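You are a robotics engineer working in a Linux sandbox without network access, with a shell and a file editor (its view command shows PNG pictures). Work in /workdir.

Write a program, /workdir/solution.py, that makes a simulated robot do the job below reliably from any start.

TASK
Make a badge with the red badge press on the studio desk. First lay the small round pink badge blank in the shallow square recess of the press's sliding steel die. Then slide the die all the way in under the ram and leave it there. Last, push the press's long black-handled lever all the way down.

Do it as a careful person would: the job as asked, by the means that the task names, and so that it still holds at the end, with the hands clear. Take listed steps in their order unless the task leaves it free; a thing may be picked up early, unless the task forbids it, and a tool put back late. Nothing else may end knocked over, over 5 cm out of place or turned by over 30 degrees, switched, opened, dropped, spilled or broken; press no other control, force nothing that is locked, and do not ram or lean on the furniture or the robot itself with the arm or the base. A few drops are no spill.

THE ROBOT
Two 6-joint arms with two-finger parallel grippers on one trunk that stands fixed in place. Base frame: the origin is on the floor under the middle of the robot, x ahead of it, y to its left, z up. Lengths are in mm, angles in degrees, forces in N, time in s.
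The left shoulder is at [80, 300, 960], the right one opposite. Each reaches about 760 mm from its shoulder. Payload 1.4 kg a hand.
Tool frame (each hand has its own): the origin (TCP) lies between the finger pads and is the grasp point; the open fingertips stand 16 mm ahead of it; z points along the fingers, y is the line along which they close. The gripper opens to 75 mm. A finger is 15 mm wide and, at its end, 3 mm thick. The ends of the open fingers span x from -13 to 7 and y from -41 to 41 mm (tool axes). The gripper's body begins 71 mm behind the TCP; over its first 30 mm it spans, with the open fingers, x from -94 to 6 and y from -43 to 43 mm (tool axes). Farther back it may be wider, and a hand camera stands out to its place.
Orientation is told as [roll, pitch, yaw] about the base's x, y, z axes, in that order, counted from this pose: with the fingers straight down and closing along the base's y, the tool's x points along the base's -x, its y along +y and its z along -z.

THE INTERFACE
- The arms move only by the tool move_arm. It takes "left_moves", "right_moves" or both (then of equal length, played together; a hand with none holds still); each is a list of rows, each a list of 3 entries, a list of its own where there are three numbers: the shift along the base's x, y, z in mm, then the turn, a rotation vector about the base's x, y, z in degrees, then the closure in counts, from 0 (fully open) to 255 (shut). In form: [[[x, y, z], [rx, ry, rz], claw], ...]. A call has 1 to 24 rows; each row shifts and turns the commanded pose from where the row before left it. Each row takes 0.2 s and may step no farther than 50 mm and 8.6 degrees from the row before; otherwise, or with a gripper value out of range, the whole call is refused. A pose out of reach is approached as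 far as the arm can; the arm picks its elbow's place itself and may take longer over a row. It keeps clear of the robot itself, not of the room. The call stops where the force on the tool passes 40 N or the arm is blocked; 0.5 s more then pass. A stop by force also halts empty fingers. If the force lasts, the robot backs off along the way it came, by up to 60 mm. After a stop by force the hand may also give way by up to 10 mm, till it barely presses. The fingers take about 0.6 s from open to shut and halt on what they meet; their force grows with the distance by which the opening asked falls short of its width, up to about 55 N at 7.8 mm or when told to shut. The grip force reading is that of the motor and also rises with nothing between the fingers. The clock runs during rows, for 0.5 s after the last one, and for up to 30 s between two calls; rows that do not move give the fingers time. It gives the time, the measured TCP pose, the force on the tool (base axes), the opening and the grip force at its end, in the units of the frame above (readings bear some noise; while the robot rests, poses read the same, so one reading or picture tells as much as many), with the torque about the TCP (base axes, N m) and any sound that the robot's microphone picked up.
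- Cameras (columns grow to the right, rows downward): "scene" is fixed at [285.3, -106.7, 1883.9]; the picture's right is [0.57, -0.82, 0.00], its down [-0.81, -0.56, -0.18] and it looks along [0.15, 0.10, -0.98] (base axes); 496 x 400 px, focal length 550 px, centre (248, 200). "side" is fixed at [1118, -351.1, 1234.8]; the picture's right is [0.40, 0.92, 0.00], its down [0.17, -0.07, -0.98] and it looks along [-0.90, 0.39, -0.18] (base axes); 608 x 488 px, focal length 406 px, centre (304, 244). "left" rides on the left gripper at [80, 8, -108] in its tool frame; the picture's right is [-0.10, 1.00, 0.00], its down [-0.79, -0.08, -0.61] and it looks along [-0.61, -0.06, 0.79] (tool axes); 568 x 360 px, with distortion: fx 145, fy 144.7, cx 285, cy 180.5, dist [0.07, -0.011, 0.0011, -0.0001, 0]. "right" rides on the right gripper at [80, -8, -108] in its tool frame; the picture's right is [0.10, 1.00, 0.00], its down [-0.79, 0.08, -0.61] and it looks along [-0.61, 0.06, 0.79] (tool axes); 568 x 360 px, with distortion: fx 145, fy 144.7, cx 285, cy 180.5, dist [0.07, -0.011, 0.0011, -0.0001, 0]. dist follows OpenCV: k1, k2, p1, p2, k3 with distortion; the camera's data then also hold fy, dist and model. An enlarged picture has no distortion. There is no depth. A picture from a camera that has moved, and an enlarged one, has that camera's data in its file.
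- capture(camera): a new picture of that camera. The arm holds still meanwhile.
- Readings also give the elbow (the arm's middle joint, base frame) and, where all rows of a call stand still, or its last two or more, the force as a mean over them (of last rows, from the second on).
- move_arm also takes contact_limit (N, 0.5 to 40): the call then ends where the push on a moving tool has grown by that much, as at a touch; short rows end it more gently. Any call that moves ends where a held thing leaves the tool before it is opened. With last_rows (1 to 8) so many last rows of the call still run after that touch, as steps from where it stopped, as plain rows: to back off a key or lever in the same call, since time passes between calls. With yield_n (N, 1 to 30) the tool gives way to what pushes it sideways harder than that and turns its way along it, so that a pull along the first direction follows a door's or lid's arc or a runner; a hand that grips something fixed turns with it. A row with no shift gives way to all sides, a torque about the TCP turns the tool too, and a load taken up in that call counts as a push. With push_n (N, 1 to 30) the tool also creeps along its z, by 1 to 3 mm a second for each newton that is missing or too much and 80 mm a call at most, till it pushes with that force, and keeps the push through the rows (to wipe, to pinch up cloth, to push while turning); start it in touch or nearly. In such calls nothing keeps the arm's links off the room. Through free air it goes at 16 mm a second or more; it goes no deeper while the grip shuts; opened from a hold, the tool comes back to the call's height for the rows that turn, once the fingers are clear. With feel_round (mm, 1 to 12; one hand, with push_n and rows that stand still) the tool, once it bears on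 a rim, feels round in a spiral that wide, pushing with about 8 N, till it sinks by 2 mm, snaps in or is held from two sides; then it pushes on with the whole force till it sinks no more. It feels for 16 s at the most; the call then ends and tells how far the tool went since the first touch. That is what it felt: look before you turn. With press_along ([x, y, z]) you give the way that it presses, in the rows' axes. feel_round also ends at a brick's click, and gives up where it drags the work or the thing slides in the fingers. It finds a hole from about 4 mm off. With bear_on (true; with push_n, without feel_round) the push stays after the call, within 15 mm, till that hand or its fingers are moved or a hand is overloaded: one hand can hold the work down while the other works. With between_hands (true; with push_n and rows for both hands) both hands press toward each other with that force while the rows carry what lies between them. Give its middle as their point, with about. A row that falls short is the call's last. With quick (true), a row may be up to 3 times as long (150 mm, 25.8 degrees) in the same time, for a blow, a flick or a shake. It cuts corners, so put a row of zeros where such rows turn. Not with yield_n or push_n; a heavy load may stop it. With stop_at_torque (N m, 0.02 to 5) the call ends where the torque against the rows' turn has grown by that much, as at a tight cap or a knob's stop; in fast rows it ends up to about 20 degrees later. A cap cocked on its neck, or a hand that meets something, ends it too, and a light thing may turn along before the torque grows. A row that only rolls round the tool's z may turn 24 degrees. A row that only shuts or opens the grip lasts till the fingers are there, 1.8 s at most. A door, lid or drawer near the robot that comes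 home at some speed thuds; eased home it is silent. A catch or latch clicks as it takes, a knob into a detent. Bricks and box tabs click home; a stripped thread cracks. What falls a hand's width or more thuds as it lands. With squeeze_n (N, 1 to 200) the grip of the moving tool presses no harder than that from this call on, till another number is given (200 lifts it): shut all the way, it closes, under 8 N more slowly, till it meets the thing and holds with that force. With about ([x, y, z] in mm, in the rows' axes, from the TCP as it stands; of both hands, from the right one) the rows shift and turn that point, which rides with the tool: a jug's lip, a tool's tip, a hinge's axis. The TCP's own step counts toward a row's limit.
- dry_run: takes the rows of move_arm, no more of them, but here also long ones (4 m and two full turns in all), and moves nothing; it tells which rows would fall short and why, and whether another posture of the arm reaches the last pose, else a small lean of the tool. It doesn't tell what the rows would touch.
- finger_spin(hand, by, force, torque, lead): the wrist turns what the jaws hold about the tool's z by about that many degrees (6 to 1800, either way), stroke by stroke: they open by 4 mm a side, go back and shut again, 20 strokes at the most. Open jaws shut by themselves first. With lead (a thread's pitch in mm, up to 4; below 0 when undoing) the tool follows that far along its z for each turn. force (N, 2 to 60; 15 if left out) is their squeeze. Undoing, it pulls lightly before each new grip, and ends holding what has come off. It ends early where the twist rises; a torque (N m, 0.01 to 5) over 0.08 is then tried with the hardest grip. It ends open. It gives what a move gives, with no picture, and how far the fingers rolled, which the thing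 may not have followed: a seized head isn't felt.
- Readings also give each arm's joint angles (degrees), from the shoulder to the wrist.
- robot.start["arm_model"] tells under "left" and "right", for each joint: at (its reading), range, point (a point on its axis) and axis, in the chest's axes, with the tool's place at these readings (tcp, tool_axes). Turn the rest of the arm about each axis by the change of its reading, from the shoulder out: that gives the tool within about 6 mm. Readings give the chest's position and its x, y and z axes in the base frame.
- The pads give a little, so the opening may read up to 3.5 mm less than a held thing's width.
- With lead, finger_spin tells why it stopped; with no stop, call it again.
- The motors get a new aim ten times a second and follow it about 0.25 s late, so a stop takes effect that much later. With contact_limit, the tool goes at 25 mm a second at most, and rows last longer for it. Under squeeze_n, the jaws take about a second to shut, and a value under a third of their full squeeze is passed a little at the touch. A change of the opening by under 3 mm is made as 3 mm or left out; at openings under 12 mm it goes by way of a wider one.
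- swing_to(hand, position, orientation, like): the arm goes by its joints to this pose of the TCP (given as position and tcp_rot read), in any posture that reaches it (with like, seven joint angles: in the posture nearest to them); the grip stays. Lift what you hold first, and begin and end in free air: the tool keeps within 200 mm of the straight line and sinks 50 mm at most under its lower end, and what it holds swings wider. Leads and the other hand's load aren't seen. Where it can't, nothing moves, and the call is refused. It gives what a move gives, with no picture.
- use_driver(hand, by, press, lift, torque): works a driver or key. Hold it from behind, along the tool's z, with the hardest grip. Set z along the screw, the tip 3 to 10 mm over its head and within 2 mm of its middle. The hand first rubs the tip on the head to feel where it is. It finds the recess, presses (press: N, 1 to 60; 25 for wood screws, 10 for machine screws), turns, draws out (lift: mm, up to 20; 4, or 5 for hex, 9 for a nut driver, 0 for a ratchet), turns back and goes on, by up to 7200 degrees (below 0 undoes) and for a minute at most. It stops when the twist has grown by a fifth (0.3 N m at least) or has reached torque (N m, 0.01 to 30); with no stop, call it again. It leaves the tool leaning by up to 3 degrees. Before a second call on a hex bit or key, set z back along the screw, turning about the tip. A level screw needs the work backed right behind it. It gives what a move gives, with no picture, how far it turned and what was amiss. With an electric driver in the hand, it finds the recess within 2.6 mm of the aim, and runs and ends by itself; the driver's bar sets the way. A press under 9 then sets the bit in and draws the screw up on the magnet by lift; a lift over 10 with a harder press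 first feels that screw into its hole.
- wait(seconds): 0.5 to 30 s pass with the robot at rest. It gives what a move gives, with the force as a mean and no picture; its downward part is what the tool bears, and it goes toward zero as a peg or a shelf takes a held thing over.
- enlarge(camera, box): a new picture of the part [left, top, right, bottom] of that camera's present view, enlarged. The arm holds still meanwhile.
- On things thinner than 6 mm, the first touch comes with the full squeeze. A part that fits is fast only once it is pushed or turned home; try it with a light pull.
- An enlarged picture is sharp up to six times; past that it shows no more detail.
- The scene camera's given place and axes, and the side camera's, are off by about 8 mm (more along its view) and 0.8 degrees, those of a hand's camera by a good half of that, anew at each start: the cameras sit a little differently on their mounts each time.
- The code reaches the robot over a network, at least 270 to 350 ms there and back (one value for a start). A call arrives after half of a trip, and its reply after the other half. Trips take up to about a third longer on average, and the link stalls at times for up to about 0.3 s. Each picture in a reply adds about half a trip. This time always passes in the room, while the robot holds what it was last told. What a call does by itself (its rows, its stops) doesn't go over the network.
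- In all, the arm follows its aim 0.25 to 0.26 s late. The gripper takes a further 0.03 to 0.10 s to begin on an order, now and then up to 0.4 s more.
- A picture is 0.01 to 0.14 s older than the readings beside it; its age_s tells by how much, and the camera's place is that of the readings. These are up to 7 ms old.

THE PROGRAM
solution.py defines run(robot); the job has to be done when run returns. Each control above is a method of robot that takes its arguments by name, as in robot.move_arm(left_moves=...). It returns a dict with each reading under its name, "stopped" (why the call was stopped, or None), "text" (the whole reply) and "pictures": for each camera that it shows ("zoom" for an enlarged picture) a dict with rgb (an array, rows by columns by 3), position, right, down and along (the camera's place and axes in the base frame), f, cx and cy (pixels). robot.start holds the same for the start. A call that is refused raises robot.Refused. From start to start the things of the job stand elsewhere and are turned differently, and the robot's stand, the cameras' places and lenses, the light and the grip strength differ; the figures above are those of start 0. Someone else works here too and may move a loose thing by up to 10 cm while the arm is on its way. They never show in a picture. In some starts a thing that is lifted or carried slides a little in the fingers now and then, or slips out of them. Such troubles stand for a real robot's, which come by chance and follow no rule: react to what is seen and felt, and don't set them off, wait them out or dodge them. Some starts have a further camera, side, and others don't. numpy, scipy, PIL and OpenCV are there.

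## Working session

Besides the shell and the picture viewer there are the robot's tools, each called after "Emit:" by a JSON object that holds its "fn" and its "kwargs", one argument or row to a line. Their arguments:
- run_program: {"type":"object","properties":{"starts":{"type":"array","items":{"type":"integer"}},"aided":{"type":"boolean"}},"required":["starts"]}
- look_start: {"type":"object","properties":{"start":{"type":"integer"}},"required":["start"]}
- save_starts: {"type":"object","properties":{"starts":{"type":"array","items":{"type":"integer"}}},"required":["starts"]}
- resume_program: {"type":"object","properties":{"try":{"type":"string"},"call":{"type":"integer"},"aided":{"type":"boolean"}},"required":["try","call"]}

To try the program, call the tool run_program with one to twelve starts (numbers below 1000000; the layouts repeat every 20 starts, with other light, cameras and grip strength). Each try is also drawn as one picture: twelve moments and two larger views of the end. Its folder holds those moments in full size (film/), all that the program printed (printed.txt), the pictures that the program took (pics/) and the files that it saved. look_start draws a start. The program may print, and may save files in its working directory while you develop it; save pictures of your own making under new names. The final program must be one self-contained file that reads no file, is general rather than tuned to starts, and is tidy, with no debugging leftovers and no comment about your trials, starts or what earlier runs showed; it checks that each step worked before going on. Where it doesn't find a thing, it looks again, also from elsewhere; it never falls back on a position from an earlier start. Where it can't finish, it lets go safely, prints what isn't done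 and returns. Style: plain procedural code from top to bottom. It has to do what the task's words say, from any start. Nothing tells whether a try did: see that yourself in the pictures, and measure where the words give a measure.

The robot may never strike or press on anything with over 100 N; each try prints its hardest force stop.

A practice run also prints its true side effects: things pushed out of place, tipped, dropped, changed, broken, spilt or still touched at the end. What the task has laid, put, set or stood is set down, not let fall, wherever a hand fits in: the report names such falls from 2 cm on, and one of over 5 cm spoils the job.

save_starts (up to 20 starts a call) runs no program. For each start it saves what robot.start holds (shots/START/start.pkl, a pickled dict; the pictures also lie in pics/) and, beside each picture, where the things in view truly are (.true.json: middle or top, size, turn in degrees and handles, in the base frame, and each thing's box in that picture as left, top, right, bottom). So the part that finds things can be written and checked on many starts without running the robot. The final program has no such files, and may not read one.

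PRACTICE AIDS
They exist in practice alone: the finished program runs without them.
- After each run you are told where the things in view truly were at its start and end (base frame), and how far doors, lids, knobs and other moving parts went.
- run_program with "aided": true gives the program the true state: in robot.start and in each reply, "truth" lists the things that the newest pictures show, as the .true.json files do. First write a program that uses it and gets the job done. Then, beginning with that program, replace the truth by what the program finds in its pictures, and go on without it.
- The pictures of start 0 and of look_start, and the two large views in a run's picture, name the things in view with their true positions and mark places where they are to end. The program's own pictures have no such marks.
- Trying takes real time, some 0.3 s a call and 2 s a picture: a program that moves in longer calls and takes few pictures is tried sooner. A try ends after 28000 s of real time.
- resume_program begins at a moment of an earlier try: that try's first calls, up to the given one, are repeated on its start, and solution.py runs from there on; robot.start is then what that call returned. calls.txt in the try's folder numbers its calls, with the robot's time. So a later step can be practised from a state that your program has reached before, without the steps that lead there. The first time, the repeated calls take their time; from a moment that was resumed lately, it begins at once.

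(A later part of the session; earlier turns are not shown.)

```bash
cd /workdir && ls && cat build.sh && wc -l see.py act.py && cat see.py
```

```text
__pycache__
act.py
act_old.py
act_v2.py
act_v3.py
ba.pkl
ba.py
brief.py
build.sh
dbg.py
dev.py
devwrap.py
ed.py
find.py
kin.py
lev_test.py
lg.sh
mos.py
pics
rect.py
runs
see.py
see_v2.py
see_v3.py
shots
show.py
solution.py
start0
summ.py
t1.py
t10.py
t11.py
t12.py
t13.py
t14.py
t15.py
t16.py
t17.py
t18.py
t19.py
t2.py
t20.py
t21.py
t22.py
t23.py
t24.py
t25.py
t26.py
t27.py
t28.py
t29.py
t3.py
t4.py
t5.py
t6.py
t7.py
t8.py
t9.py
views.pkl
vis.py
x_data.py
x_land.py
x_land2.py
x_land3.py
x_land4.py
x_spring.py
xlib.py
#!/bin/sh
# dev: build.sh [extra.py]   final: build.sh final
cd /workdir
if [ "$1" = final ]; then cat see.py act.py | grep -v '^ *note(' > solution.py; else cat see.py act.py $1 devwrap.py > solution.py; fi
python3 -m py_compile solution.py
  479 see.py
  701 act.py
 1180 total
"""Makes a badge: lays the blank in the die's recess, slides the die under the ram, pushes the lever down.

Lengths are in mm, angles in degrees, forces in N. A pose or frame is a pair (position, rotation matrix).
The press frame has its origin under the middle of the base, u along the slide, v to the left and z up.
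"""
import cv2
import numpy as np
from scipy.optimize import least_squares
from scipy.spatial.transform import Rotation

UP = np.array([0., 0., 1.])
DOWNWARD = np.diag([-1., 1., -1.])

# The things of the job.
BLANK_RADIUS, BLANK_HEIGHT, RING_RADIUS = 19.5, 4., 15.72
DIE_U, DIE_TOP, DIE_TRAVEL = -80.15, 39.95, 115.
RECESS_U, RECESS_DEPTH, RECESS_PLAY = -79.9, 3., 1.1
KNOB_U, KNOB_TOP = -135.15, 61.9
PIVOT_U, PIVOT_Z, LEVER_LENGTH = 102., 190., 231.
LEVER_UP, LEVER_DOWN = 55., 3.8  # the lever's rise at rest, and with the ram on the blank
RED, STEEL, BLACK, WOOD, NOTHING = range(5)

# In tool axes: the corner on which a forward-leaning fingertip touches down, and its end as the hand's camera sees it.
TIP, APEX = np.array([7., 0., 16.]), np.array([5., 0., 15.1])
# The joints' stiffness in N mm/rad, from the shoulder to the wrist, and the most that a push may bend one of them.
STIFFNESS, MOST_GIVE = np.array([80e3, 80e3, 80e3, 10e3, 10e3, 10e3]), 9.5
# The elbow's angle when the arm is stretched.
STRETCHED = 14.
# A turn of the joints that takes the hand a little up, and is wider than the play that their friction leaves.
DETOUR = np.array([1., -3.5, 2.5, -2., 0., 0.])
# The fingers' opening round the blank, their flattest lean at the desk, and how deep they fork the lever's handle.
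OPENING, FLATTEST, FORK_DEPTH = 54., 50., 56.


# ---------------------------------------------------------------- geometry

def turn(vector):
    return Rotation.from_rotvec(np.asarray(vector, float), degrees=True).as_matrix()


def twist(rotation):
    return Rotation.from_matrix(rotation).as_rotvec(degrees=True)


def length(vector):
    return np.linalg.norm(vector, axis=-1)


def unit(vector):
    return vector / np.maximum(length(vector), 1e-9)[..., None]


def heading(vector):
    return np.degrees(np.arctan2(vector[1], vector[0]))


def tilt_to(normal):
    """The shortest rotation that takes the vertical to this normal."""
    axis = np.cross(UP, normal)
    return turn(axis / max(length(axis), 1e-15) * np.degrees(np.arctan2(length(axis), normal[2])))


def place(frame, points):
    return frame[0] + np.asarray(points, float) @ frame[1].T


def local(frame, points):
    return (np.asarray(points, float) - frame[0]) @ frame[1]


def circle(centre, normal, radius, angles):
    flat = np.c_[np.cos(angles), np.sin(angles), 0 * angles]
    return centre + np.multiply.outer(radius, flat @ tilt_to(normal).T)


# ---------------------------------------------------------------- pictures

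def eye_of(picture):
    """The camera's pose; its axes are the picture's right, down and along."""
    u, _, vt = np.linalg.svd(np.array([picture['right'], picture['down'], picture['along']]).T)
    return np.array(picture['position'], float), u @ vt


def pixels(picture, eye, points):
    seen = local(eye, points)
    xy = seen[..., :2] / np.maximum(seen[..., 2:], 1e-3)
    if 'dist' in picture:
        r2 = np.minimum((xy ** 2).sum(-1, keepdims=True), 6.)
        xy = xy * (1 + picture['dist'][0] * r2 + picture['dist'][1] * r2 ** 2)
    return xy * [picture['f'], picture.get('fy', picture['f'])] + [picture['cx'] - .5, picture['cy'] - .5]


def ray_of(picture, eye, pixel):
    """The line of sight through a pixel of a picture that has no distortion."""
    xy = (np.asarray(pixel) + .5 - [picture['cx'], picture['cy']]) / picture['f']
    return unit(eye[1] @ np.r_[xy, 1.])


def inside(picture, px, margin=2):
    rows, columns = picture['rgb'].shape[:2]
    return ((px > margin) & (px < np.array([columns, rows]) - 1 - margin)).all(-1)


def sample(image, px):
    grid = px.reshape(len(px), -1, 2).astype(np.float32)
    values = cv2.remap(image, grid[..., 0], grid[..., 1], cv2.INTER_LINEAR, borderMode=cv2.BORDER_REPLICATE)
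    return values.reshape(px.shape[:-1])


def channels(picture):
    """Redness, in which the desk is neutral, and brightness."""
    rgb = picture['rgb'].astype(np.float32)
    return rgb @ np.float32([1, -2, 1]), rgb.mean(2)


def pinkness(rgb):
    logs = np.log(rgb.astype(np.float32) + 5)
    red, blue = logs[..., 0] - logs[..., 1], logs[..., 2] - logs[..., 1]
    return np.clip(np.minimum(np.minimum(red - .15, .95 - red), blue + .48) / .16, 0, 1)


def top_view(picture, eye, image, height, corner, size, step):
    """The image laid out on a level plane; columns run along x and rows along y."""
    x, y = np.meshgrid(corner[0] + step * np.arange(size[0]), corner[1] + step * np.arange(size[1]))
    points = np.stack([x, y, np.full(x.shape, height)], -1)
    px = pixels(picture, eye, points)
    return sample(image, px) * (inside(picture, px, 0) & (unit(points - eye[0]) @ eye[1][:, 2] > .35))


# ---------------------------------------------------------------- seeing the press

def press_parts(slide):
    """Boxes (low corner, high corner, rounding, colour, outline points per edge) and upright posts."""
    die = DIE_U + slide
    boxes = [((-140, -75, 0), (140, 75, 16), 4, RED, (90, 50, 6)),
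             ((-130.1, 36.4, 16), (70.5, 44.15, 24), 1, STEEL, (70, 3, 2)),
             ((-130.1, -44.15, 16), (70.5, -36.4, 24), 1, STEEL, (70, 3, 2)),
             ((die - 33.65, -33.65, 16), (die + 33.65, 33.65, DIE_TOP), 2, STEEL, (30, 30, 8)),
             ((die - 62.05, -11.7, 28), (die - 33.65, 11.7, 38), 1.5, BLACK, (10, 8, 2)),
             ((81, -21.7, 16), (125, 21.7, 190), 4, RED, (8, 8, 30)),
             ((15.3, -21.9, 115.6), (85, 21.9, 150), 4, RED, (12, 8, 8))]
    posts = [(KNOB_U + slide, 7.8, 38, KNOB_TOP, BLACK), (35, 24, 60, 80, STEEL), (35, 8, 80, 180, STEEL)]
    return boxes, posts


def first_hit(parts, origin, rays, skip=-1):
    """Distance to, and colour of, the first part that each ray meets."""
    rays = np.where(np.abs(rays) < 1e-9, 1e-9, rays)
    far = np.where(rays[:, 2] < 0, -origin[2] / rays[:, 2], 1e6)
    colour = np.where(rays[:, 2] < 0, WOOD, NOTHING)
    spans = []
    for low, high, _, kind, _ in parts[0]:
        a, b = (low - origin) / rays, (high - origin) / rays
        spans.append((np.minimum(a, b).max(1), np.maximum(a, b).min(1), kind))
    for u, radius, bottom, top, kind in parts[1]:
        offset, square = origin[:2] - [u, 0], (rays[:, :2] ** 2).sum(1)
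        middle = -rays[:, :2] @ offset / square
        half = np.sqrt(np.maximum(middle ** 2 - (offset @ offset - radius ** 2) / square, 0))
        a, b = (bottom - origin[2]) / rays[:, 2], (top - origin[2]) / rays[:, 2]
        spans.append((np.maximum(middle - half, np.minimum(a, b)), np.minimum(middle + half, np.maximum(a, b)), kind))
    for number, (near, back, kind) in enumerate(spans):
        hit = (near < back) & (near > 0) & (near < far) & (skip != number)
        far, colour = np.where(hit, near, far), np.where(hit, kind, colour)
    return far, colour


def outline(parts, origin):
    """Points on the parts' outlines as seen from origin, with outward normals, part numbers and colours."""
    pieces = []

    def add(points, normals, number, kind, keep):
        pieces.append((points[keep], normals[keep], np.full(keep.sum(), number), np.full(keep.sum(), kind)))

    for number, (low, high, rounding, kind, counts) in enumerate(parts[0]):
        ends = {-1: np.array(low) + rounding, 1: np.array(high) - rounding}
        for axis, a, b in ((0, 1, 2), (1, 0, 2), (2, 0, 1)):
            for side_a, side_b in ((-1, -1), (-1, 1), (1, -1), (1, 1)):
                if kind == STEEL and (axis == 2 or side_b < 0 or origin[2] < high[2]):
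                    continue
                points = np.linspace(ends[-1], ends[1], 2 * counts[axis] + 1)[1::2]
                points[:, a], points[:, b] = ends[side_a][a], ends[side_b][b]
                normals = unit(np.cross(np.eye(3)[axis], points - origin))
                normals *= np.sign(normals[:, a] * side_a + normals[:, b] * side_b)[:, None]
                keep = (normals[:, a] * side_a >= 0) & (normals[:, b] * side_b >= 0)
                add(points + rounding * normals, normals, number, kind, keep)
    u, radius, bottom, top, kind = parts[1][0]
    towards = (origin - [u, 0, 0]) * [1, 1, 0]
    sine = min(radius / length(towards), 1)
    for side in (-1, 1):
        normal = unit(towards) * sine + side * np.cross(UP, unit(towards)) * np.sqrt(1 - sine ** 2)
        points = np.linspace([u, 0, bottom + 3], [u, 0, top - 3], 10) + radius * normal
        add(points, np.tile(normal, (10, 1)), len(parts[0]), kind, np.ones(10, bool))
    radial = circle(0, UP, 1., np.linspace(0, 2 * np.pi, 24, endpoint=False))
    points = [u, 0, top - 1] + (radius - 1) * radial
    normals = unit(np.cross(np.cross(UP, radial), points - origin))
    normals *= np.sign((normals * (radial + UP)).sum(1))[:, None]
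    add(points + normals, normals, len(parts[0]), kind, ((normals * radial).sum(1) >= 0) & (normals[:, 2] >= 0))
    return [np.concatenate(column) for column in zip(*pieces)]


def visible_edges(picture, eye, parts):
    """The outline points in view, their normals, what changes outward (1 redder, -1 less red, 2 brighter) and
    which of them slide with the die."""
    points, normals, numbers, kinds = outline(parts, eye[0])
    px = pixels(picture, eye, points)
    keep = inside(picture, px, 4) & (unit(points - eye[0]) @ eye[1][:, 2] > .3)
    if 'hidden' in picture:
        keep &= sample(picture['hidden'], px) < .5
    behind = []
    for offset in (-1.5, 0, 1.5, 3):
        far, colour = first_hit(parts, eye[0], unit(points + offset * normals - eye[0]), numbers)
        keep &= far > length(points - eye[0]) - 2
        behind.append(colour)
    back = behind[2]
    change = np.select([(kinds != RED) & (back == RED), (kinds == RED) & (back == WOOD),
                        (kinds == BLACK) & ((back == STEEL) | (back == WOOD))], [1, -1, 2])
    keep &= (behind[1] == back) & (behind[3] == back) & (change != 0)
    return points[keep], normals[keep], change[keep], np.isin(numbers[keep], (3, 4, 7))


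def trace_edges(picture, eye, points, normals, change, reach):
    """Where the picture shows each edge within reach pixels, the direction across it, and whether it does."""
    red, light = channels(picture)
    if reach > 6:
        red = 120 * red / (light + 25)
    px = pixels(picture, eye, points)
    along = unit(pixels(picture, eye, points + .2 * np.cross(normals, unit(points - eye[0]))) - px)
    across = along[:, ::-1] * [1, -1]
    across *= np.sign((across * (pixels(picture, eye, points + .2 * normals) - px)).sum(1))[:, None]
    steps = np.arange(-reach - 3, reach + 3.01, .5)
    grid = (px[:, None, None] + steps[:, None, None] * across[:, None, None]
            + np.arange(-2, 3)[:, None] * along[:, None, None])
    profile = np.where((change == 2)[:, None], sample(light, grid).mean(2),
                       sample(red, grid).mean(2) * np.sign(change)[:, None])
    taps = np.arange(-6, 7) * .5
    kernel = taps * np.exp(-taps ** 2 / 2.88)
    slope = cv2.filter2D(profile.astype(np.float32), -1, np.float32(kernel / (kernel @ taps))[None])[:, 6:-6]
    steps = steps[6:-6]
    best = np.argmax(slope * np.exp(-.5 * (steps / reach) ** 2), 1)
    peak = np.clip(best, 1, len(steps) - 2)
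    a, b, c = (slope[np.arange(len(peak)), peak + k] for k in (-1, 0, 1))
    offset = steps[peak] + .5 * np.clip((a - c) / np.minimum(2 * (a - 2 * b + c), -1e-6), -1, 1)
    return px + offset[:, None] * across, across, (best == peak) & (b > 2.5)


def aim_at_press(picture, eye, parts, span):
    """Turns the camera by up to span degrees so that the model lies best on the picture."""
    points, normals, change, _ = visible_edges(picture, eye, parts)
    points, normals, change = points[change != 2], normals[change != 2], change[change != 2]
    if len(points) < 20:
        return eye
    red, light = channels(picture)
    distance = np.median(length(points - eye[0]))
    image = cv2.GaussianBlur(red / (light + 25), (0, 0), max(1.5 * picture['f'] / distance, .7))
    pairs = np.stack([points + 3 * normals, points - 3 * normals], 1)
    angles = np.arange(-span, span + .01, np.degrees(2.5 / distance))
    best = (-1, eye)
    for spin in Rotation.from_rotvec([(a, b, c) for a in angles for b in angles for c in (-5, -2.5, 0, 2.5, 5)],
                                     degrees=True).as_matrix():
        px = pixels(picture, (eye[0], eye[1] @ spin), pairs)
        values = sample(image, px)
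        score = (np.tanh(3 * (values[:, 0] - values[:, 1]) * change) * inside(picture, px).all(1)).mean()
        if score > best[0]:
            best = (score, (eye[0], eye[1] @ spin))
    return best[1]


def fit_press(picture, camera, frame, slide, reaches, span=0, level=0.):
    """Fits the press's model to a picture. Returns its frame, the die's slide and the share of the edges that fit."""
    eye = local(frame, camera[0]), frame[1].T @ camera[1]
    if span:
        eye = aim_at_press(picture, eye, press_parts(slide), span)
    for reach in reaches:
        points, normals, change, sliding = visible_edges(picture, eye, press_parts(slide))
        if len(points) < 40:
            return frame, slide, 0.
        found, across, good = trace_edges(picture, eye, points, normals, change, reach)
        pivot = points.mean(0)

        def moved_eye(x):
            spin = turn(x[:3])
            return pivot + spin @ (eye[0] - pivot) + x[3:6], spin @ eye[1]

        def misses(x):
            trial = moved_eye(x)
            px = pixels(picture, trial, points + np.outer(sliding, [x[6] * (reach < 6), 0, 0]))
            slant = np.degrees(camera[1] @ trial[1].T @ UP)[:2]
            return np.r_[((px - found) * across).sum(1)[good], .3 * x, np.tile(slant * level, 20)]

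        fit = least_squares(misses, np.zeros(7), loss='cauchy', f_scale=max(reach / 6, .5))
        eye, slide = moved_eye(fit.x), slide + fit.x[6]
    fits = np.zeros(len(points), bool)
    fits[good] = np.abs(fit.fun[:good.sum()]) < 1
    rotation = camera[1] @ eye[1].T
    return (camera[0] - rotation @ eye[0], rotation), slide, min(fits.mean(), .2 + fits[sliding].sum() / max(sliding.sum(), 20))


def press_guesses(picture):
    """Frames in which the red base, with the steel die on it, matches a picture from afar; the best come first."""
    red, light = channels(picture)
    image = np.clip((red / (light + 25) - .25) / .3, 0, 1)
    step, corner = 5., np.array([0., -900.])
    x, y = np.meshgrid(*[step * np.arange(-36, 37)] * 2)
    matches = []
    for height in np.arange(650., 851., 40.):
        top = top_view(picture, eye_of(picture), image, height + 20, corner, (220, 360), step)
        for yaw in range(-180, 180, 5):
            u, v, _ = np.tensordot(turn([0, 0, -yaw]), [x, y, 0 * x], 1)
            pattern = np.select([(abs(u - DIE_U) < 38) & (abs(v) < 44), (abs(u) < 140) & (abs(v) < 75),
                                 (abs(u) < 165) & (abs(v) < 100)], [-1.5, 1., -1.])
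            scores = cv2.filter2D(top, -1, np.float32(pattern))
            row, column = np.unravel_index(scores.argmax(), scores.shape)
            matches.append((scores.max(), np.r_[corner + step * np.array([column, row]), height], yaw))
    matches.sort(key=lambda match: -match[0])
    frames = []
    for _, origin, yaw in matches:
        rotation = turn([0, 0, yaw])
        if all(length(origin - other[0]) > 35 or rotation[:, 0] @ other[1][:, 0] < .9 for other in frames):
            frames.append((origin, rotation))
        if len(frames) == 8:
            break
    return frames


def press_from_afar(picture):
    """The best fit of the press to a fixed camera's picture."""
    fits = [fit_press(picture, eye_of(picture), guess, 0., (5, 4, 3, 2), level=1.) for guess in press_guesses(picture)]
    return max(fits, key=lambda fit: fit[2])


# ---------------------------------------------------------------- seeing the blank

def blank_guesses(picture, eye, height, count=3):
    """Places at this height where a pink patch of the blank's size shows; the best come first."""
    step, corner = 3., np.array([100., -750.])
    top = top_view(picture, eye, pinkness(picture['rgb']), height, corner, (270, 500), step)
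    radius = np.hypot(*np.meshgrid(*[step * np.arange(-13, 14)] * 2))
    disc, rim = radius < 17, (radius > 25) & (radius < 38)
    scores = cv2.filter2D(top, -1, np.float32(disc / disc.sum() - rim / rim.sum()))
    guesses = []
    while len(guesses) < count and scores.max() > .15:
        row, column = np.unravel_index(scores.argmax(), scores.shape)
        guesses.append(np.r_[corner + step * np.array([column, row]), height])
        cv2.circle(scores, (int(column), int(row)), 14, 0, -1)
    return guesses


def match_ring(picture, eye, centre, normal, slant):
    """Searches an enlarged picture for the blank's printed ring, at about this distance and within this slant."""
    distance = local(eye, centre)[2]
    size = RING_RADIUS * picture['f'] / distance
    kernel = cv2.getStructuringElement(cv2.MORPH_ELLIPSE, (int(size / 10) * 2 + 3,) * 2)
    rgb = cv2.GaussianBlur(picture['rgb'].astype(np.float32), (0, 0), .8)
    ground = cv2.morphologyEx(rgb, cv2.MORPH_CLOSE, kernel)
    dark = np.clip((ground - rgb)[..., 0] / (ground[..., 0] + 10) - .03, 0, .15) / .15 * pinkness(ground)
    shrink = min(24 / size, 1)
    dark = cv2.resize(cv2.dilate(dark, np.ones((int(1.5 / shrink),) * 2)), None, fx=shrink, fy=shrink,
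                      interpolation=cv2.INTER_AREA)
    dark = cv2.GaussianBlur(dark, (0, 0), .6)
    angles = np.linspace(0, 2 * np.pi, 90, endpoint=False)
    tilts = np.arange(-slant, slant + .01, 4.)
    best = (-1,)
    for scale in (.85, .92, 1., 1.08, 1.17):
        for trial in [turn([a, b, 0]) @ normal for a in tilts for b in tilts]:
            ring = pixels(picture, eye, circle(centre, trial, RING_RADIUS * scale, angles))
            cells = np.clip(np.rint((ring - pixels(picture, eye, centre)) * shrink), -40, 40).astype(int) + 40
            pattern = np.zeros((81, 81), np.float32)
            np.add.at(pattern, (cells[:, 1], cells[:, 0]), 1 / len(angles))
            scores = cv2.filter2D(dark, -1, pattern, borderType=cv2.BORDER_CONSTANT)
            if scores.max() > best[0]:
                best = (scores.max(), np.unravel_index(scores.argmax(), scores.shape)[::-1], scale, trial)
    _, cell, scale, trial = best
    ray = ray_of(picture, eye, (np.array(cell) + .5) / shrink - .5)
    spin = Rotation.align_vectors([ray], [unit(centre - eye[0])])[0].as_matrix()
    return eye[0] + ray * length(centre - eye[0]) / scale, spin @ trial


def fit_ring(picture, eye, centre, normal, firm=.02):
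    """Fits the printed ring. Returns the middle of the blank's top, its normal and the share of the ring that fits."""
    red = picture['rgb'][..., 0].astype(np.float32)
    angles = np.linspace(0, 2 * np.pi, 120, endpoint=False)
    rows, first = np.arange(len(angles)), normal
    for reach in (2.5, 2., 1.5, 1.):
        radii = RING_RADIUS + np.arange(-reach - 1.5, reach + 1.51, .1)
        grid = pixels(picture, eye, circle(centre, normal, radii, angles)).transpose(1, 0, 2)
        profile = cv2.GaussianBlur(sample(red, grid), (0, 0), 3, sigmaY=.7)
        beside = np.minimum(profile[:, :-30], profile[:, 30:])
        depth = (beside - profile[:, 15:-15]) / (beside + 10)
        dip = np.argmax(depth, 1) + 15
        dip += np.argmin(profile[rows[:, None], dip[:, None] + np.arange(-4, 5)], 1) - 4
        a, b, c = (profile[rows, dip + k] for k in (-2, 0, 2))
        radius = radii[dip] + .2 * np.clip((a - c) / np.maximum(2 * (a - 2 * b + c), 1e-6), -1, 1)
        good = (depth.max(1) > .05) & inside(picture, grid).all(1)
        if 'hidden' in picture:
            good &= sample(picture['hidden'], grid[rows, dip]) < .5
        if good.sum() < 20:
            return centre, normal, 0.
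        found = pixels(picture, eye, centre + radius[:, None] * circle(0, normal, 1., angles))[good]
        along = unit(pixels(picture, eye, circle(centre, normal, RING_RADIUS, angles[good] + .01))
                     - pixels(picture, eye, circle(centre, normal, RING_RADIUS, angles[good])))

        def misses(x):
            trial = turn([x[3], x[4], 0]) @ normal
            gaps = pixels(picture, eye, circle(centre + x[:3], trial, RING_RADIUS, angles[good])) - found
            return np.r_[gaps[:, 0] * along[:, 1] - gaps[:, 1] * along[:, 0],
                         np.degrees(trial - first) * firm, x[:3] * .02]

        fit = least_squares(misses, np.zeros(5), loss='cauchy', f_scale=max(reach - .6, .4))
        centre, normal = centre + fit.x[:3], turn([fit.x[3], fit.x[4], 0]) @ normal
    return centre, normal, (np.abs(fit.fun[:-6]) < .8).sum() / len(angles)


# ---------------------------------------------------------------- seeing the hand

def hand_hulls(width):
    """Corners, in tool axes, of convex shapes that hold the two fingers and the gripper's body."""
    sections = ((17, -6, 6, 0, 3.5), (-20, -30, 7, -1, 11), (-71, -94, 7, -3, 26))
    fingers = [np.array([[x, side * (width / 2 + y), z] for z, *spans in sections for x in spans[:2] for y in spans[2:]])
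               for side in (-1, 1)]
    return fingers + [np.array([[x, y, z] for x in (-94, 8) for y in (-50, 50) for z in (-71, -105)])]


def cover(picture, eye, shapes, margin):
    """Marks the pixels behind these convex shapes as hidden."""
    hidden = picture.setdefault('hidden', np.zeros(picture['rgb'].shape[:2], np.float32))
    for corners in shapes:
        hull = cv2.convexHull(np.clip(pixels(picture, eye, corners), -5000, 5000).astype(np.int32))
        cv2.fillConvexPoly(hidden, hull, 1)
        cv2.polylines(hidden, [hull], True, 1, 1 + 2 * margin)


def fingertips(width):
    return np.array([APEX + [0, side * (width / 2 + 1.3), 0] for side in (-1, 1)])


def find_tips(picture, backdrop, eye, tool, width):
    """The fingertips' pixels, told from a like picture with the fingers elsewhere; None where they don't stand out."""
    red, behind = (cv2.GaussianBlur(p['rgb'][..., 0].astype(np.float32), (0, 0), .8) for p in (picture, backdrop))
    behind = cv2.erode(behind, np.ones((9, 9)))
    expected = pixels(picture, eye, place(tool, fingertips(width)))
    across = unit(expected[1] - expected[0])
    scale = length(expected[1] - expected[0]) / (width + 2.6)
    ahead = across[::-1] * [1, -1]
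    ahead *= np.sign(ahead @ (expected.mean(0) - pixels(picture, eye, place(tool, [-10, 0, -10]))))
    px = np.stack(np.meshgrid(np.arange(red.shape[1]), np.arange(red.shape[0])), -1)
    found = []
    for guess in expected:
        forward, sideways = (px - guess) @ ahead / scale, (px - guess) @ across / scale
        window = (np.abs(sideways) < 16) & (forward > -20) & (forward < 16)
        core = window & (red < .55 * behind)
        if core.sum() < 100:
            return None
        dark = np.median(red[core])
        mask = window & (red < .6 * dark + .4 * behind) & (behind > 1.5 * dark)
        _, labels, stats, _ = cv2.connectedComponentsWithStats(np.uint8(mask))
        finger = labels == 1 + np.argmax(stats[1:, cv2.CC_STAT_AREA])
        end = forward[finger].max()
        middle = sideways[finger & (forward > end - 1.2)].mean()
        if behind[np.hypot(forward - end, sideways - middle) < 4].min() < 1.7 * dark:
            return None
        found.append(guess + scale * (end * ahead + middle * across))
    return np.array(found)


# ---------------------------------------------------------------- seeing what stands round the press

def clutter_in(picture, frame, shapes):
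    """Points (u, v) on the outlines of the dark, bulky things on the desk, leaving out these convex shapes."""
    camera = eye_of(picture)
    handle = place(frame, [[u, v, z] for u in (-50, -10) for v in (-60, 60) for z in (360, 400)])
    cover(picture, camera, shapes + [handle], 6)
    eye, step, corner = (local(frame, camera[0]), frame[1].T @ camera[1]), 3., np.array([-450., -450.])
    red, hidden = (top_view(picture, eye, image, 0., corner, (300, 300), step)
                   for image in (picture['rgb'][..., 0].astype(np.float32) + 1, picture['hidden']))
    dark = np.uint8((red > 0) & (red < .4 * np.percentile(red[red > 0], 80)) & (hidden < .5))
    dark = cv2.morphologyEx(dark, cv2.MORPH_OPEN, np.ones((3, 3)))
    outlines = [line[::2, 0] for line in cv2.findContours(dark, cv2.RETR_EXTERNAL, cv2.CHAIN_APPROX_NONE)[0]
                if cv2.contourArea(line) * step ** 2 > 2500]
    return corner + step * np.vstack(outlines + [np.zeros((0, 2))])
```

```bash
cd /workdir && sed -n 1,420p act.py
```

```text
# ---------------------------------------------------------------- the arm

def new_arm(robot, hand):
    """What is known of one arm. Its skew is the rotation from the tool's true orientation to the one that is read."""
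    model = robot.start['arm_model'][hand]
    joints = [number for number, axis in enumerate(model['axis']) if any(axis)]
    chest = np.array(robot.start['chest position']), np.array(robot.start['chest axes']).T
    u, _, vt = np.linalg.svd(chest[1] @ np.array(model['tool_axes']).T)
    arm = {'hand': hand, 'side': 1 if hand == 'left' else -1, 'joints': joints,
           'angles': np.array(model['at'])[joints], 'limits': np.array(model['range'])[joints],
           'points': place(chest, np.array(model['point'])[joints]),
           'axes': unit(np.array(model['axis'])[joints] @ chest[1].T), 'home': (place(chest, model['tcp']), u @ vt),
           'claw': 0, 'skew': np.eye(3), 'lens': robot.start['pictures'][hand], 'lens shift': None, 'failed yaws': []}
    take_readings(arm, robot.start)
    arm['aim'] = arm['read']
    eye = eye_of(arm['lens'])
    arm['mount'] = local(arm['read'], eye[0]), arm['read'][1].T @ eye[1]
    return arm


def take_readings(arm, reply):
    hand = arm['hand']
    rotation = Rotation.from_euler('xyz', reply[hand + '_tcp_rot'], degrees=True).as_matrix() @ DOWNWARD
    arm['read'] = np.array(reply[hand + '_position'], float), rotation
    arm['posture'] = np.array(reply[hand + '_joint angles'], float)[arm['joints']]
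    arm['width'] = reply[hand + '_gripper_width']


def tool_of(arm):
    return arm['read'][0], arm['skew'].T @ arm['read'][1]


def chain(arm, angles):
    """The tool's pose and the joints' points and axes at these joint angles."""
    link, points, axes = (np.zeros(3), np.eye(3)), [], []
    spins = Rotation.from_rotvec(arm['axes'] * (angles - arm['angles'])[:, None], degrees=True).as_matrix()
    for point, axis, spin in zip(arm['points'], arm['axes'], spins):
        points.append(place(link, point))
        axes.append(link[1] @ axis)
        link = place(link, point - spin @ point), link[1] @ spin
    return (place(link, arm['home'][0]), link[1] @ arm['home'][1]), np.array(points), np.array(axes)


def arm_hulls(arm):
    """Corners of convex shapes that hold the arm's links, its hand and the hand's camera."""
    ball = 75 * np.vstack([np.eye(3), -np.eye(3)])
    points = np.vstack([chain(arm, arm['posture'])[1], place(arm['read'], arm['mount'][0])])
    hand = np.vstack([points[-2] + ball, place(arm['read'], np.vstack(hand_hulls(arm['width'])))])
    return [np.vstack([a + ball, b + ball]) for a, b in zip(points, points[1:])] + [hand]


def bearing_to(arm, point):
    return heading(point - arm['points'][0])


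def joint_angles(arm, pose, margin):
    """The joint angles for a pose, this far within their limits; None where it is out of reach."""
    angles = arm['angles'].copy()
    angles[0] += arm['axes'][0][2] * (bearing_to(arm, pose[0]) - bearing_to(arm, arm['home'][0]))
    low, high = arm['limits'][:, 0] + margin, arm['limits'][:, 1] - margin
    low[2] = STRETCHED + 4 * margin
    for _ in range(30):
        tool, points, axes = chain(arm, angles)
        error = np.r_[pose[0] - tool[0], 200 * np.radians(twist(arm['skew'] @ pose[1] @ tool[1].T))]
        if length(error) < .2:
            return angles
        jacobian = np.c_[np.cross(axes, tool[0] - points), 200 * axes].T
        step = np.degrees(np.linalg.solve(jacobian.T @ jacobian + 25 * np.eye(6), jacobian.T @ error))
        angles = np.clip(angles + step * min(1, 25 / np.abs(step).max()), low, high)
    return None


def leaning(yaw, pitch, roll=0.):
    """The tool's orientation with the fingers leaning from straight down by pitch, toward the heading yaw."""
    return turn([0, 0, yaw]) @ turn([0, -pitch, 0]) @ DOWNWARD @ turn([0, 0, roll])


def with_tip_at(point, rotation):
    return point - rotation @ TIP, rotation


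def shifted(pose, shift):
    return pose[0] + shift, pose[1]


def least_pitch(arm, pose_at, lowest, highest=90.):
    """The smallest pitch at which pose_at(pitch) is in easy reach, or failing that, in reach; else None."""
    for margin in (8., 6., 4.):
        for pitch in np.arange(lowest, highest + .1, 2.):
            if joint_angles(arm, pose_at(pitch), margin) is not None:
                return pitch
    return None


def within_reach(arm, aim):
    """The command, drawn toward the shoulder where it would stretch the arm."""
    inward = unit((arm['points'][0] - aim[0]) * [1, 1, 0])
    for pull in np.arange(0., 40., 2.):
        if joint_angles(arm, (aim[0] + pull * inward, arm['skew'].T @ aim[1]), 3.) is not None:
            return shifted(aim, pull * inward)
    return aim


def command(robot, arm, aims, width=None, stride=40., **options):
    """Takes the commanded pose through these poses, as they are read. Returns whether the arm went on to the end."""
    if width is not None:
        arm['claw'] = int(np.clip(round((75 - width) * 3.4), 0, 255))
    rows = []
    for aim in aims:
        aim = within_reach(arm, aim)
        shift, spin = aim[0] - arm['aim'][0], twist(aim[1] @ arm['aim'][1].T)
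        count = int(max(length(shift) / stride, length(spin) / 7)) + 1
        rows += [[(shift / count).tolist(), (spin / count).tolist(), arm['claw']]] * count
        arm['aim'] = aim
    for first in range(0, len(rows), 24):
        reply = robot.move_arm(**{arm['hand'] + '_moves': rows[first:first + 24]}, **options)
        take_readings(arm, reply)
        if reply['stopped']:
            arm['aim'] = arm['read']
            return False
    return True


def aim_for(arm, pose):
    """The command for a true pose, allowing for how the tool trails its command now."""
    return arm['aim'][0] + pose[0] - arm['read'][0], pose[1] @ tool_of(arm)[1].T @ arm['aim'][1]


def nudged(arm, shift, slope=0.):
    """The command changed by the least turn of the joints that shifts the fingertips and slopes the line between them."""
    tool, points, axes = chain(arm, arm['posture'])
    jacobian = np.c_[np.radians(np.cross(axes, place(tool, TIP) - points)), np.cross(axes, tool[1][:, 1]) @ UP].T
    after = chain(arm, arm['posture'] + np.linalg.pinv(jacobian) @ np.r_[shift, slope])[0]
    return arm['aim'][0] + after[0] - tool[0], after[1] @ tool[1].T @ arm['aim'][1]


def move(robot, arm, poses, width=None, stride=40., within=None):
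    """Goes through true poses; with within, it corrects the last one until it is that near."""
    went = command(robot, arm, [aim_for(arm, pose) for pose in poses], width, stride)
    for _ in range(3):
        if went and within and length(arm['read'][0] - poses[-1][0]) > within:
            went = command(robot, arm, [aim_for(arm, poses[-1])], stride=stride)
    return went


def set_fingers(robot, arm, width, **options):
    return command(robot, arm, [arm['aim']], width, **options)


def land(robot, arm, aim):
    """Comes down on a commanded pose from the same side in every joint, so that their friction acts alike each time."""
    here, off = chain(arm, arm['posture'])[0], chain(arm, arm['posture'] + DETOUR)[0]
    shift, spin = off[0] - here[0], twist(off[1] @ here[1].T)
    way = [(aim[0] + share * shift, turn(share * spin) @ aim[1]) for share in (1, 1, 1, .8, .6, .4, .2, 0, 0, 0)]
    return command(robot, arm, [shifted(arm['aim'], 14 * UP)] + way)


def travel(robot, arm, press, pose, width):
    """Goes to a pose in free air, above the die and its knob and round the front of the press's head."""
    frame, rotation = press['frame'], tool_of(arm)[1]
    here, there = local(frame, tool_of(arm)[0]), local(frame, pose[0])
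    start, end = np.maximum(here, [-np.inf, -np.inf, 95]), np.maximum(there, [-np.inf, -np.inf, 95])
    way = [(start, rotation), (end, pose[1])]
    if any(u > -90 and abs(v) < 110 for u, v, _ in np.linspace(start, end, 20)):
        front = [-100, np.inf, np.inf]
        way[1:1] = [(np.minimum(start, front), rotation), (np.minimum(end, front), pose[1])]
    went = move(robot, arm, [(place(frame, spot), turned) for spot, turned in way], width, within=8.)
    if went and there[2] < 95:
        went = move(robot, arm, [pose], stride=20., within=10.)
    note('travel', there, 'miss', tool_of(arm)[0] - pose[0], 'elbow', arm['posture'][2])
    return went


def pressing_aim(arm, angles, point, force):
    """The command under which the soft joints keep these angles while the hand puts that force on a point."""
    _, points, axes = chain(arm, angles)
    give = np.degrees(np.cross(axes, point - points) @ force / STIFFNESS)
    return chain(arm, angles + give * MOST_GIVE / max(np.abs(give).max(), MOST_GIVE))[0]


def push_home(robot, arm, stations, slack, most):
    """Pushes a handle through stations (tool pose, point of contact, direction) until it stands at its stop.

    The force grows, up to most, where the hand falls behind. Returns whether the hand came to a stand within slack
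    of the last station and stayed there under a harder push."""
    arm['aim'], force, stalls = arm['read'], 2., 0
    for pose, point, way in stations:
        angles = joint_angles(arm, pose, 0.)
        went = command(robot, arm, [pressing_aim(arm, angles, point, force * way)], stride=20.)
        behind = (pose[0] - arm['read'][0]) @ way
        note('station', 'force', force, 'behind', behind, 'off', arm['read'][0] - pose[0])
        if not went or behind < -1.5 * slack:
            return False
        force = np.clip(force + np.clip(.12 * behind, -2, 3), 0, most - 6)
    while (stalls < 3 or force < most / 2) and force < most and behind > -slack:
        force, before = force + 2, behind
        angles = joint_angles(arm, shifted(pose, max(4 - behind, 0) * way), 0.)
        if angles is None or not command(robot, arm, [pressing_aim(arm, angles, point, force * way)] * 3, stride=10.):
            return stalls > 0
        behind = (pose[0] - arm['read'][0]) @ way
        stalls = stalls + 1 if before - behind < slack / 12 and behind < slack else 0
        note('stop', 'force', force, 'behind', behind, 'off', arm['read'][0] - pose[0])
    return stalls >= 3


# ---------------------------------------------------------------- looking

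def enlarged(robot, camera, lens, eye, point, radius):
    """An enlarged picture of what lies within radius of a point."""
    size = np.array(lens['rgb'].shape[1::-1])
    centre = pixels(lens, eye, point)
    extent = length(pixels(lens, eye, point + radius * eye[1].T[:2]) - centre).max()
    half = size * np.clip(extent / size[1], 1 / 12, 1 / 2)
    centre = np.clip(centre, half, size - half)
    box = [int(round(edge)) for edge in np.r_[centre - half, centre + half]]
    return dict(robot.enlarge(camera=camera, box=box)['pictures']['zoom'])


def hand_eye(arm):
    """The true pose of the hand's camera."""
    tool = tool_of(arm)
    shift = 0 if arm['lens shift'] is None else arm['lens shift']
    return place(tool, arm['mount'][0] + shift), tool[1] @ arm['mount'][1]


def hand_picture(robot, arm, point, radius):
    """An enlarged picture from the hand's camera, with the fingers marked as hidden, and the camera's pose."""
    picture = enlarged(robot, arm['hand'], arm['lens'], hand_eye(arm), point, radius)
    position, axes = eye_of(picture)
    rotation = axes @ arm['mount'][1].T
    arm['read'] = position - rotation @ arm['mount'][0], rotation
    margin = int((5 if arm['lens shift'] is None else 1) * picture['f'] / 145)
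    cover(picture, hand_eye(arm), [place(tool_of(arm), hull) for hull in hand_hulls(arm['width'])], margin)
    return picture, hand_eye(arm)


def straighten(arm, rotation, point):
    """Books a rotation that the hand's camera wrongly sees as the arm's skew, and corrects a point seen with it."""
    arm['skew'] = turn(twist(arm['skew'] @ rotation))
    return arm['read'][0] + rotation.T @ (point - arm['read'][0])


def find_press(robot, arms):
    """Finds the press and what stands round it with the fixed cameras, drawing the hands back if they are in the way."""
    for attempt in range(3):
        pictures = [dict(robot.capture(camera=camera)['pictures'][camera])
                    for camera in ('scene', 'side')[:attempt + 1] if camera in robot.start['pictures']]
        for picture in pictures:
            frame, slide, share = press_from_afar(picture)
            note('afar', frame[0], share)
            if share > .7 - .08 * attempt:
                frame = frame[0], turn([0, 0, heading(frame[1][:, 0])])
                clutter = clutter_in(pictures[0], frame, [hull for arm in arms for hull in arm_hulls(arm)])
                return {'frame': frame, 'frame from afar': frame, 'slide': slide, 'clutter': clutter, 'surveyed': False}
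        for arm in arms:
            move(robot, arm, [shifted(tool_of(arm), [-50, 50 * arm['side'], 20])])
    raise RuntimeError('the press was not found')


def look_at_press(robot, arm, press, rough=False, blank=None):
    """Measures the press, and with it the arm's skew, with the hand's camera. Returns whether the model fitted."""
    frame = press['frame']
    target = place(frame, [(-70 if rough else -95) + press['slide'] * .4, 0, 30])
    picture, eye = hand_picture(robot, arm, target, 125 if rough else 82)
    if blank is not None:
        cover(picture, eye, [circle(blank, UP, 23., np.arange(12) * np.pi / 6)], 6)
    for span in (0, 10 if rough else 6) if press['surveyed'] else (10,):
        seen, slide, share = fit_press(picture, eye, frame, press['slide'], (24, 16, 12, 8, 5, 5, 3, 2), span)
        note('press', 'span', span, 'share', share, 'slide', slide, 'shift', local(frame, place(seen, [-80, 0, 40])) - [-80, 0, 40], 'turn', twist(seen[1] @ frame[1].T))
        if share > (.62 if span else .7) and length(twist(seen[1] @ frame[1].T)) < 14:
            press['frame'] = straighten(arm, seen[1] @ frame[1].T, seen[0]), frame[1]
            press['slide'], press['surveyed'] = slide, True
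            return True
    return False


def survey(robot, arm, press):
    """Looks at the press from above its front end, and from elsewhere if need be. Returns whether it was measured."""
    for spot in ([-115, 10, 115], [-150, 40, 130], [-130, -20, 150]):
        point, yaw = place(press['frame'], np.multiply(spot, [1, arm['side'], 1])), die_yaw(arm, press)
        pitch = least_pitch(arm, lambda pitch: with_tip_at(point, leaning(yaw, pitch)), 34.)
        if pitch is not None:
            travel(robot, arm, press, with_tip_at(point, leaning(yaw, pitch)), 70)
            if look_at_press(robot, arm, press, rough=True):
                return True
    return False


def measure_lens_shift(robot, arm):
    """How far the hand's camera sits off its given place, from the fingertips at two openings; None if unclear."""
    shots = []
    for width in (24, 70):
        command(robot, arm, [arm['aim']] * 2, width)
        picture, eye = hand_picture(robot, arm, place(tool_of(arm), APEX), 42)
        shots.append((picture, eye, tool_of(arm), arm['width']))
    found = [find_tips(shot[0], other[0], *shot[1:]) for shot, other in zip(shots, shots[::-1])]
    note('tips', found[0] is not None, found[1] is not None)
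    if any(tips is None for tips in found):
        return None

    def misses(x):
        return np.ravel([pixels(picture, (eye[0] + tool[1] @ x[:3], eye[1] @ turn([0, 0, x[3]])),
                                place(tool, fingertips(width))) - tips
                         for (picture, eye, tool, width), tips in zip(shots, found)])

    fit = least_squares(misses, np.zeros(4))
    note('lens', fit.x, 'res', fit.fun)
    return fit.x[:3] if np.abs(fit.fun).max() < 2.5 and length(fit.x[:3]) < 25 else None


def calibrate_lens(robot, arm, press, blank):
    """Holds the fingertips over bare desk beside the press, one place after another, until they can be measured."""
    spots = np.array([[u, v * arm['side'], 28] for u in (-240, -205, -170, -135, -100) for v in (125, 160)]
                     + [[-170, -110 * arm['side'], 28]])
    points = place(press['frame'], spots)
    ranks = np.abs(length(points - arm['points'][0]) - 480)
    if blank is not None:
        backdrops = points + 40 * unit(points - arm['points'][0])
        ranks += 1000 * (length(backdrops - place(press['frame'], blank)) < 70)
    for point in points[np.argsort(ranks)]:
        yaw = bearing_to(arm, point)
        pitch = least_pitch(arm, lambda pitch: with_tip_at(point, leaning(yaw, pitch)), 20., FLATTEST)
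        if pitch is not None and travel(robot, arm, press, with_tip_at(point, leaning(yaw, pitch)), 70):
            arm['lens shift'] = measure_lens_shift(robot, arm)
            if arm['lens shift'] is not None:
                press['frame'] = shifted(press['frame'], leaning(die_yaw(arm, press), 34.) @ arm['lens shift'])
                return
    raise RuntimeError('the fingertips cannot be made out')


def ring_in(picture, eye, centre, normal, slant):
    """The middle of the blank's top and its normal, if the picture shows it near this place."""
    fit = fit_ring(picture, eye, centre, normal)
    if fit[2] < .9:
        fit = max(fit, fit_ring(picture, eye, *match_ring(picture, eye, centre, normal, slant)), key=lambda fit: fit[2])
    note('ring', fit[0], np.degrees(fit[1][:2]), 'share', fit[2])
    return fit[:2] if fit[2] > .6 else None


def look_at_blank(robot, arm, centre, normal=UP, slack=12., slant=8.):
    return ring_in(*hand_picture(robot, arm, centre, BLANK_RADIUS + slack), centre, normal, slant)


def blank_from_afar(robot, arm, press):
    """Roughly where the blank lies in the press's frame; None if no camera sees it."""
    for camera in (arm['hand'], 'scene', 'side') if press['surveyed'] else ('scene', 'side'):
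        if camera not in robot.start['pictures']:
            continue
        whole = robot.capture(camera=camera)['pictures'][camera]
        frame = press['frame' if camera == arm['hand'] else 'frame from afar']
        eye = hand_eye(arm) if camera == arm['hand'] else eye_of(whole)
        for guess in blank_guesses(whole, eye, frame[0][2] + BLANK_HEIGHT):
            picture = enlarged(robot, camera, whole, eye, guess, 45)
            centre, _, share = fit_ring(picture, eye, *match_ring(picture, eye, guess, UP, 8.), firm=.2)
            note('blank afar', camera, centre, share)
            if share > .6:
                origin = local(frame, eye[0]) - BLANK_HEIGHT * UP
                ray = unit(centre - eye[0]) @ frame[1]
                return origin + ray * first_hit(press_parts(press['slide']), origin, ray[None])[0][0] + BLANK_HEIGHT * UP
    return None


# ---------------------------------------------------------------- the blank

def die_yaw(arm, press):
    """The hand's heading at the die, from which its camera looks past the knob."""
    return heading(press['frame'][1][:, 0]) - 21 * arm['side']


def die_pitch(arm, press):
    """The least lean of the fingers with which they reach the die; the blank has to be taken with as much."""
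    spot = place(press['frame'], [DIE_U + press['slide'], 0, DIE_TOP])
    pitch = least_pitch(arm, lambda pitch: with_tip_at(spot, leaning(die_yaw(arm, press), pitch)), 28., FLATTEST - 4)
    return FLATTEST - 2 if pitch is None else pitch


def off_recess(press, centre):
    """How far the middle of the blank's top is from where it belongs, in the press's axes."""
    return local(press['frame'], centre) - [RECESS_U + press['slide'], 0, DIE_TOP - RECESS_DEPTH + BLANK_HEIGHT]


def on_die(press, centre):
    return np.abs(off_recess(press, centre)[:2]).max() < 30


def seated(press, centre, normal):
    """Whether the blank lies flat in the recess; one that hangs on the rim leans by over four degrees."""
    offset, tilt = off_recess(press, centre), np.degrees(length(normal[:2]))
    note('seat', offset, 'tilt', tilt)
    return np.abs(offset[:2]).max() < RECESS_PLAY + 2 and offset[2] < 3 and tilt < 2.2


def room_at_press(press, tool):
    """How far the open fingers and the hand's camera stay from the press."""
    boxes, posts = press_parts(press['slide'])
    spans = [box[:2] for box in boxes] + [((u - r, -r, low), (u + r, r, high)) for u, r, low, high, _ in posts]
    fingers = [[x, side * (OPENING / 2 + y), z] for side in (-1, 1)
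               for x, y, z in ((7, 4, 8), (-8, 4, 16), (7, 7, -5), (-25, 7, -5), (7, 15, -40), (7, 25, -75), (-94, 25, -75))]
    spots = local(press['frame'], place(tool, fingers + [[100, y, z] for y in (-25, 25) for z in (-90, -125)]))
    return min(np.maximum(low - spots, spots - high).max(1).min() for low, high in spans)


def room_at_clutter(press, tool):
    """How far the hand, seen from above, stays from the things round the press."""
    hand = local(press['frame'], place(tool, np.vstack(hand_hulls(OPENING) + [[100, 0, -110]])))[:, :2]
    hull = cv2.convexHull(np.float32(hand))
    near = press['clutter'][length(press['clutter'] - hand.mean(0)) < 160]
    return min((-cv2.pointPolygonTest(hull, tuple(point), True) for point in near), default=100.)


def grasp_turn(arm, press, centre, normal=UP):
    """Heading and pitch at which the arm reaches the blank with ease and the hand is clear of what stands near."""
    lowest, straight = die_pitch(arm, press), bearing_to(arm, centre)
    choices = []
    for yaw in [die_yaw(arm, press)] if on_die(press, centre) else straight + np.arange(-50, 51, 10):
        for pitch in np.arange(lowest, FLATTEST + .1, 2.):
            tool = with_tip_at(centre - BLANK_HEIGHT * normal, tilt_to(normal) @ leaning(yaw, pitch))
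            merit = (3 * min(room_at_press(press, tool), 4) + min(room_at_clutter(press, tool), 20)
```

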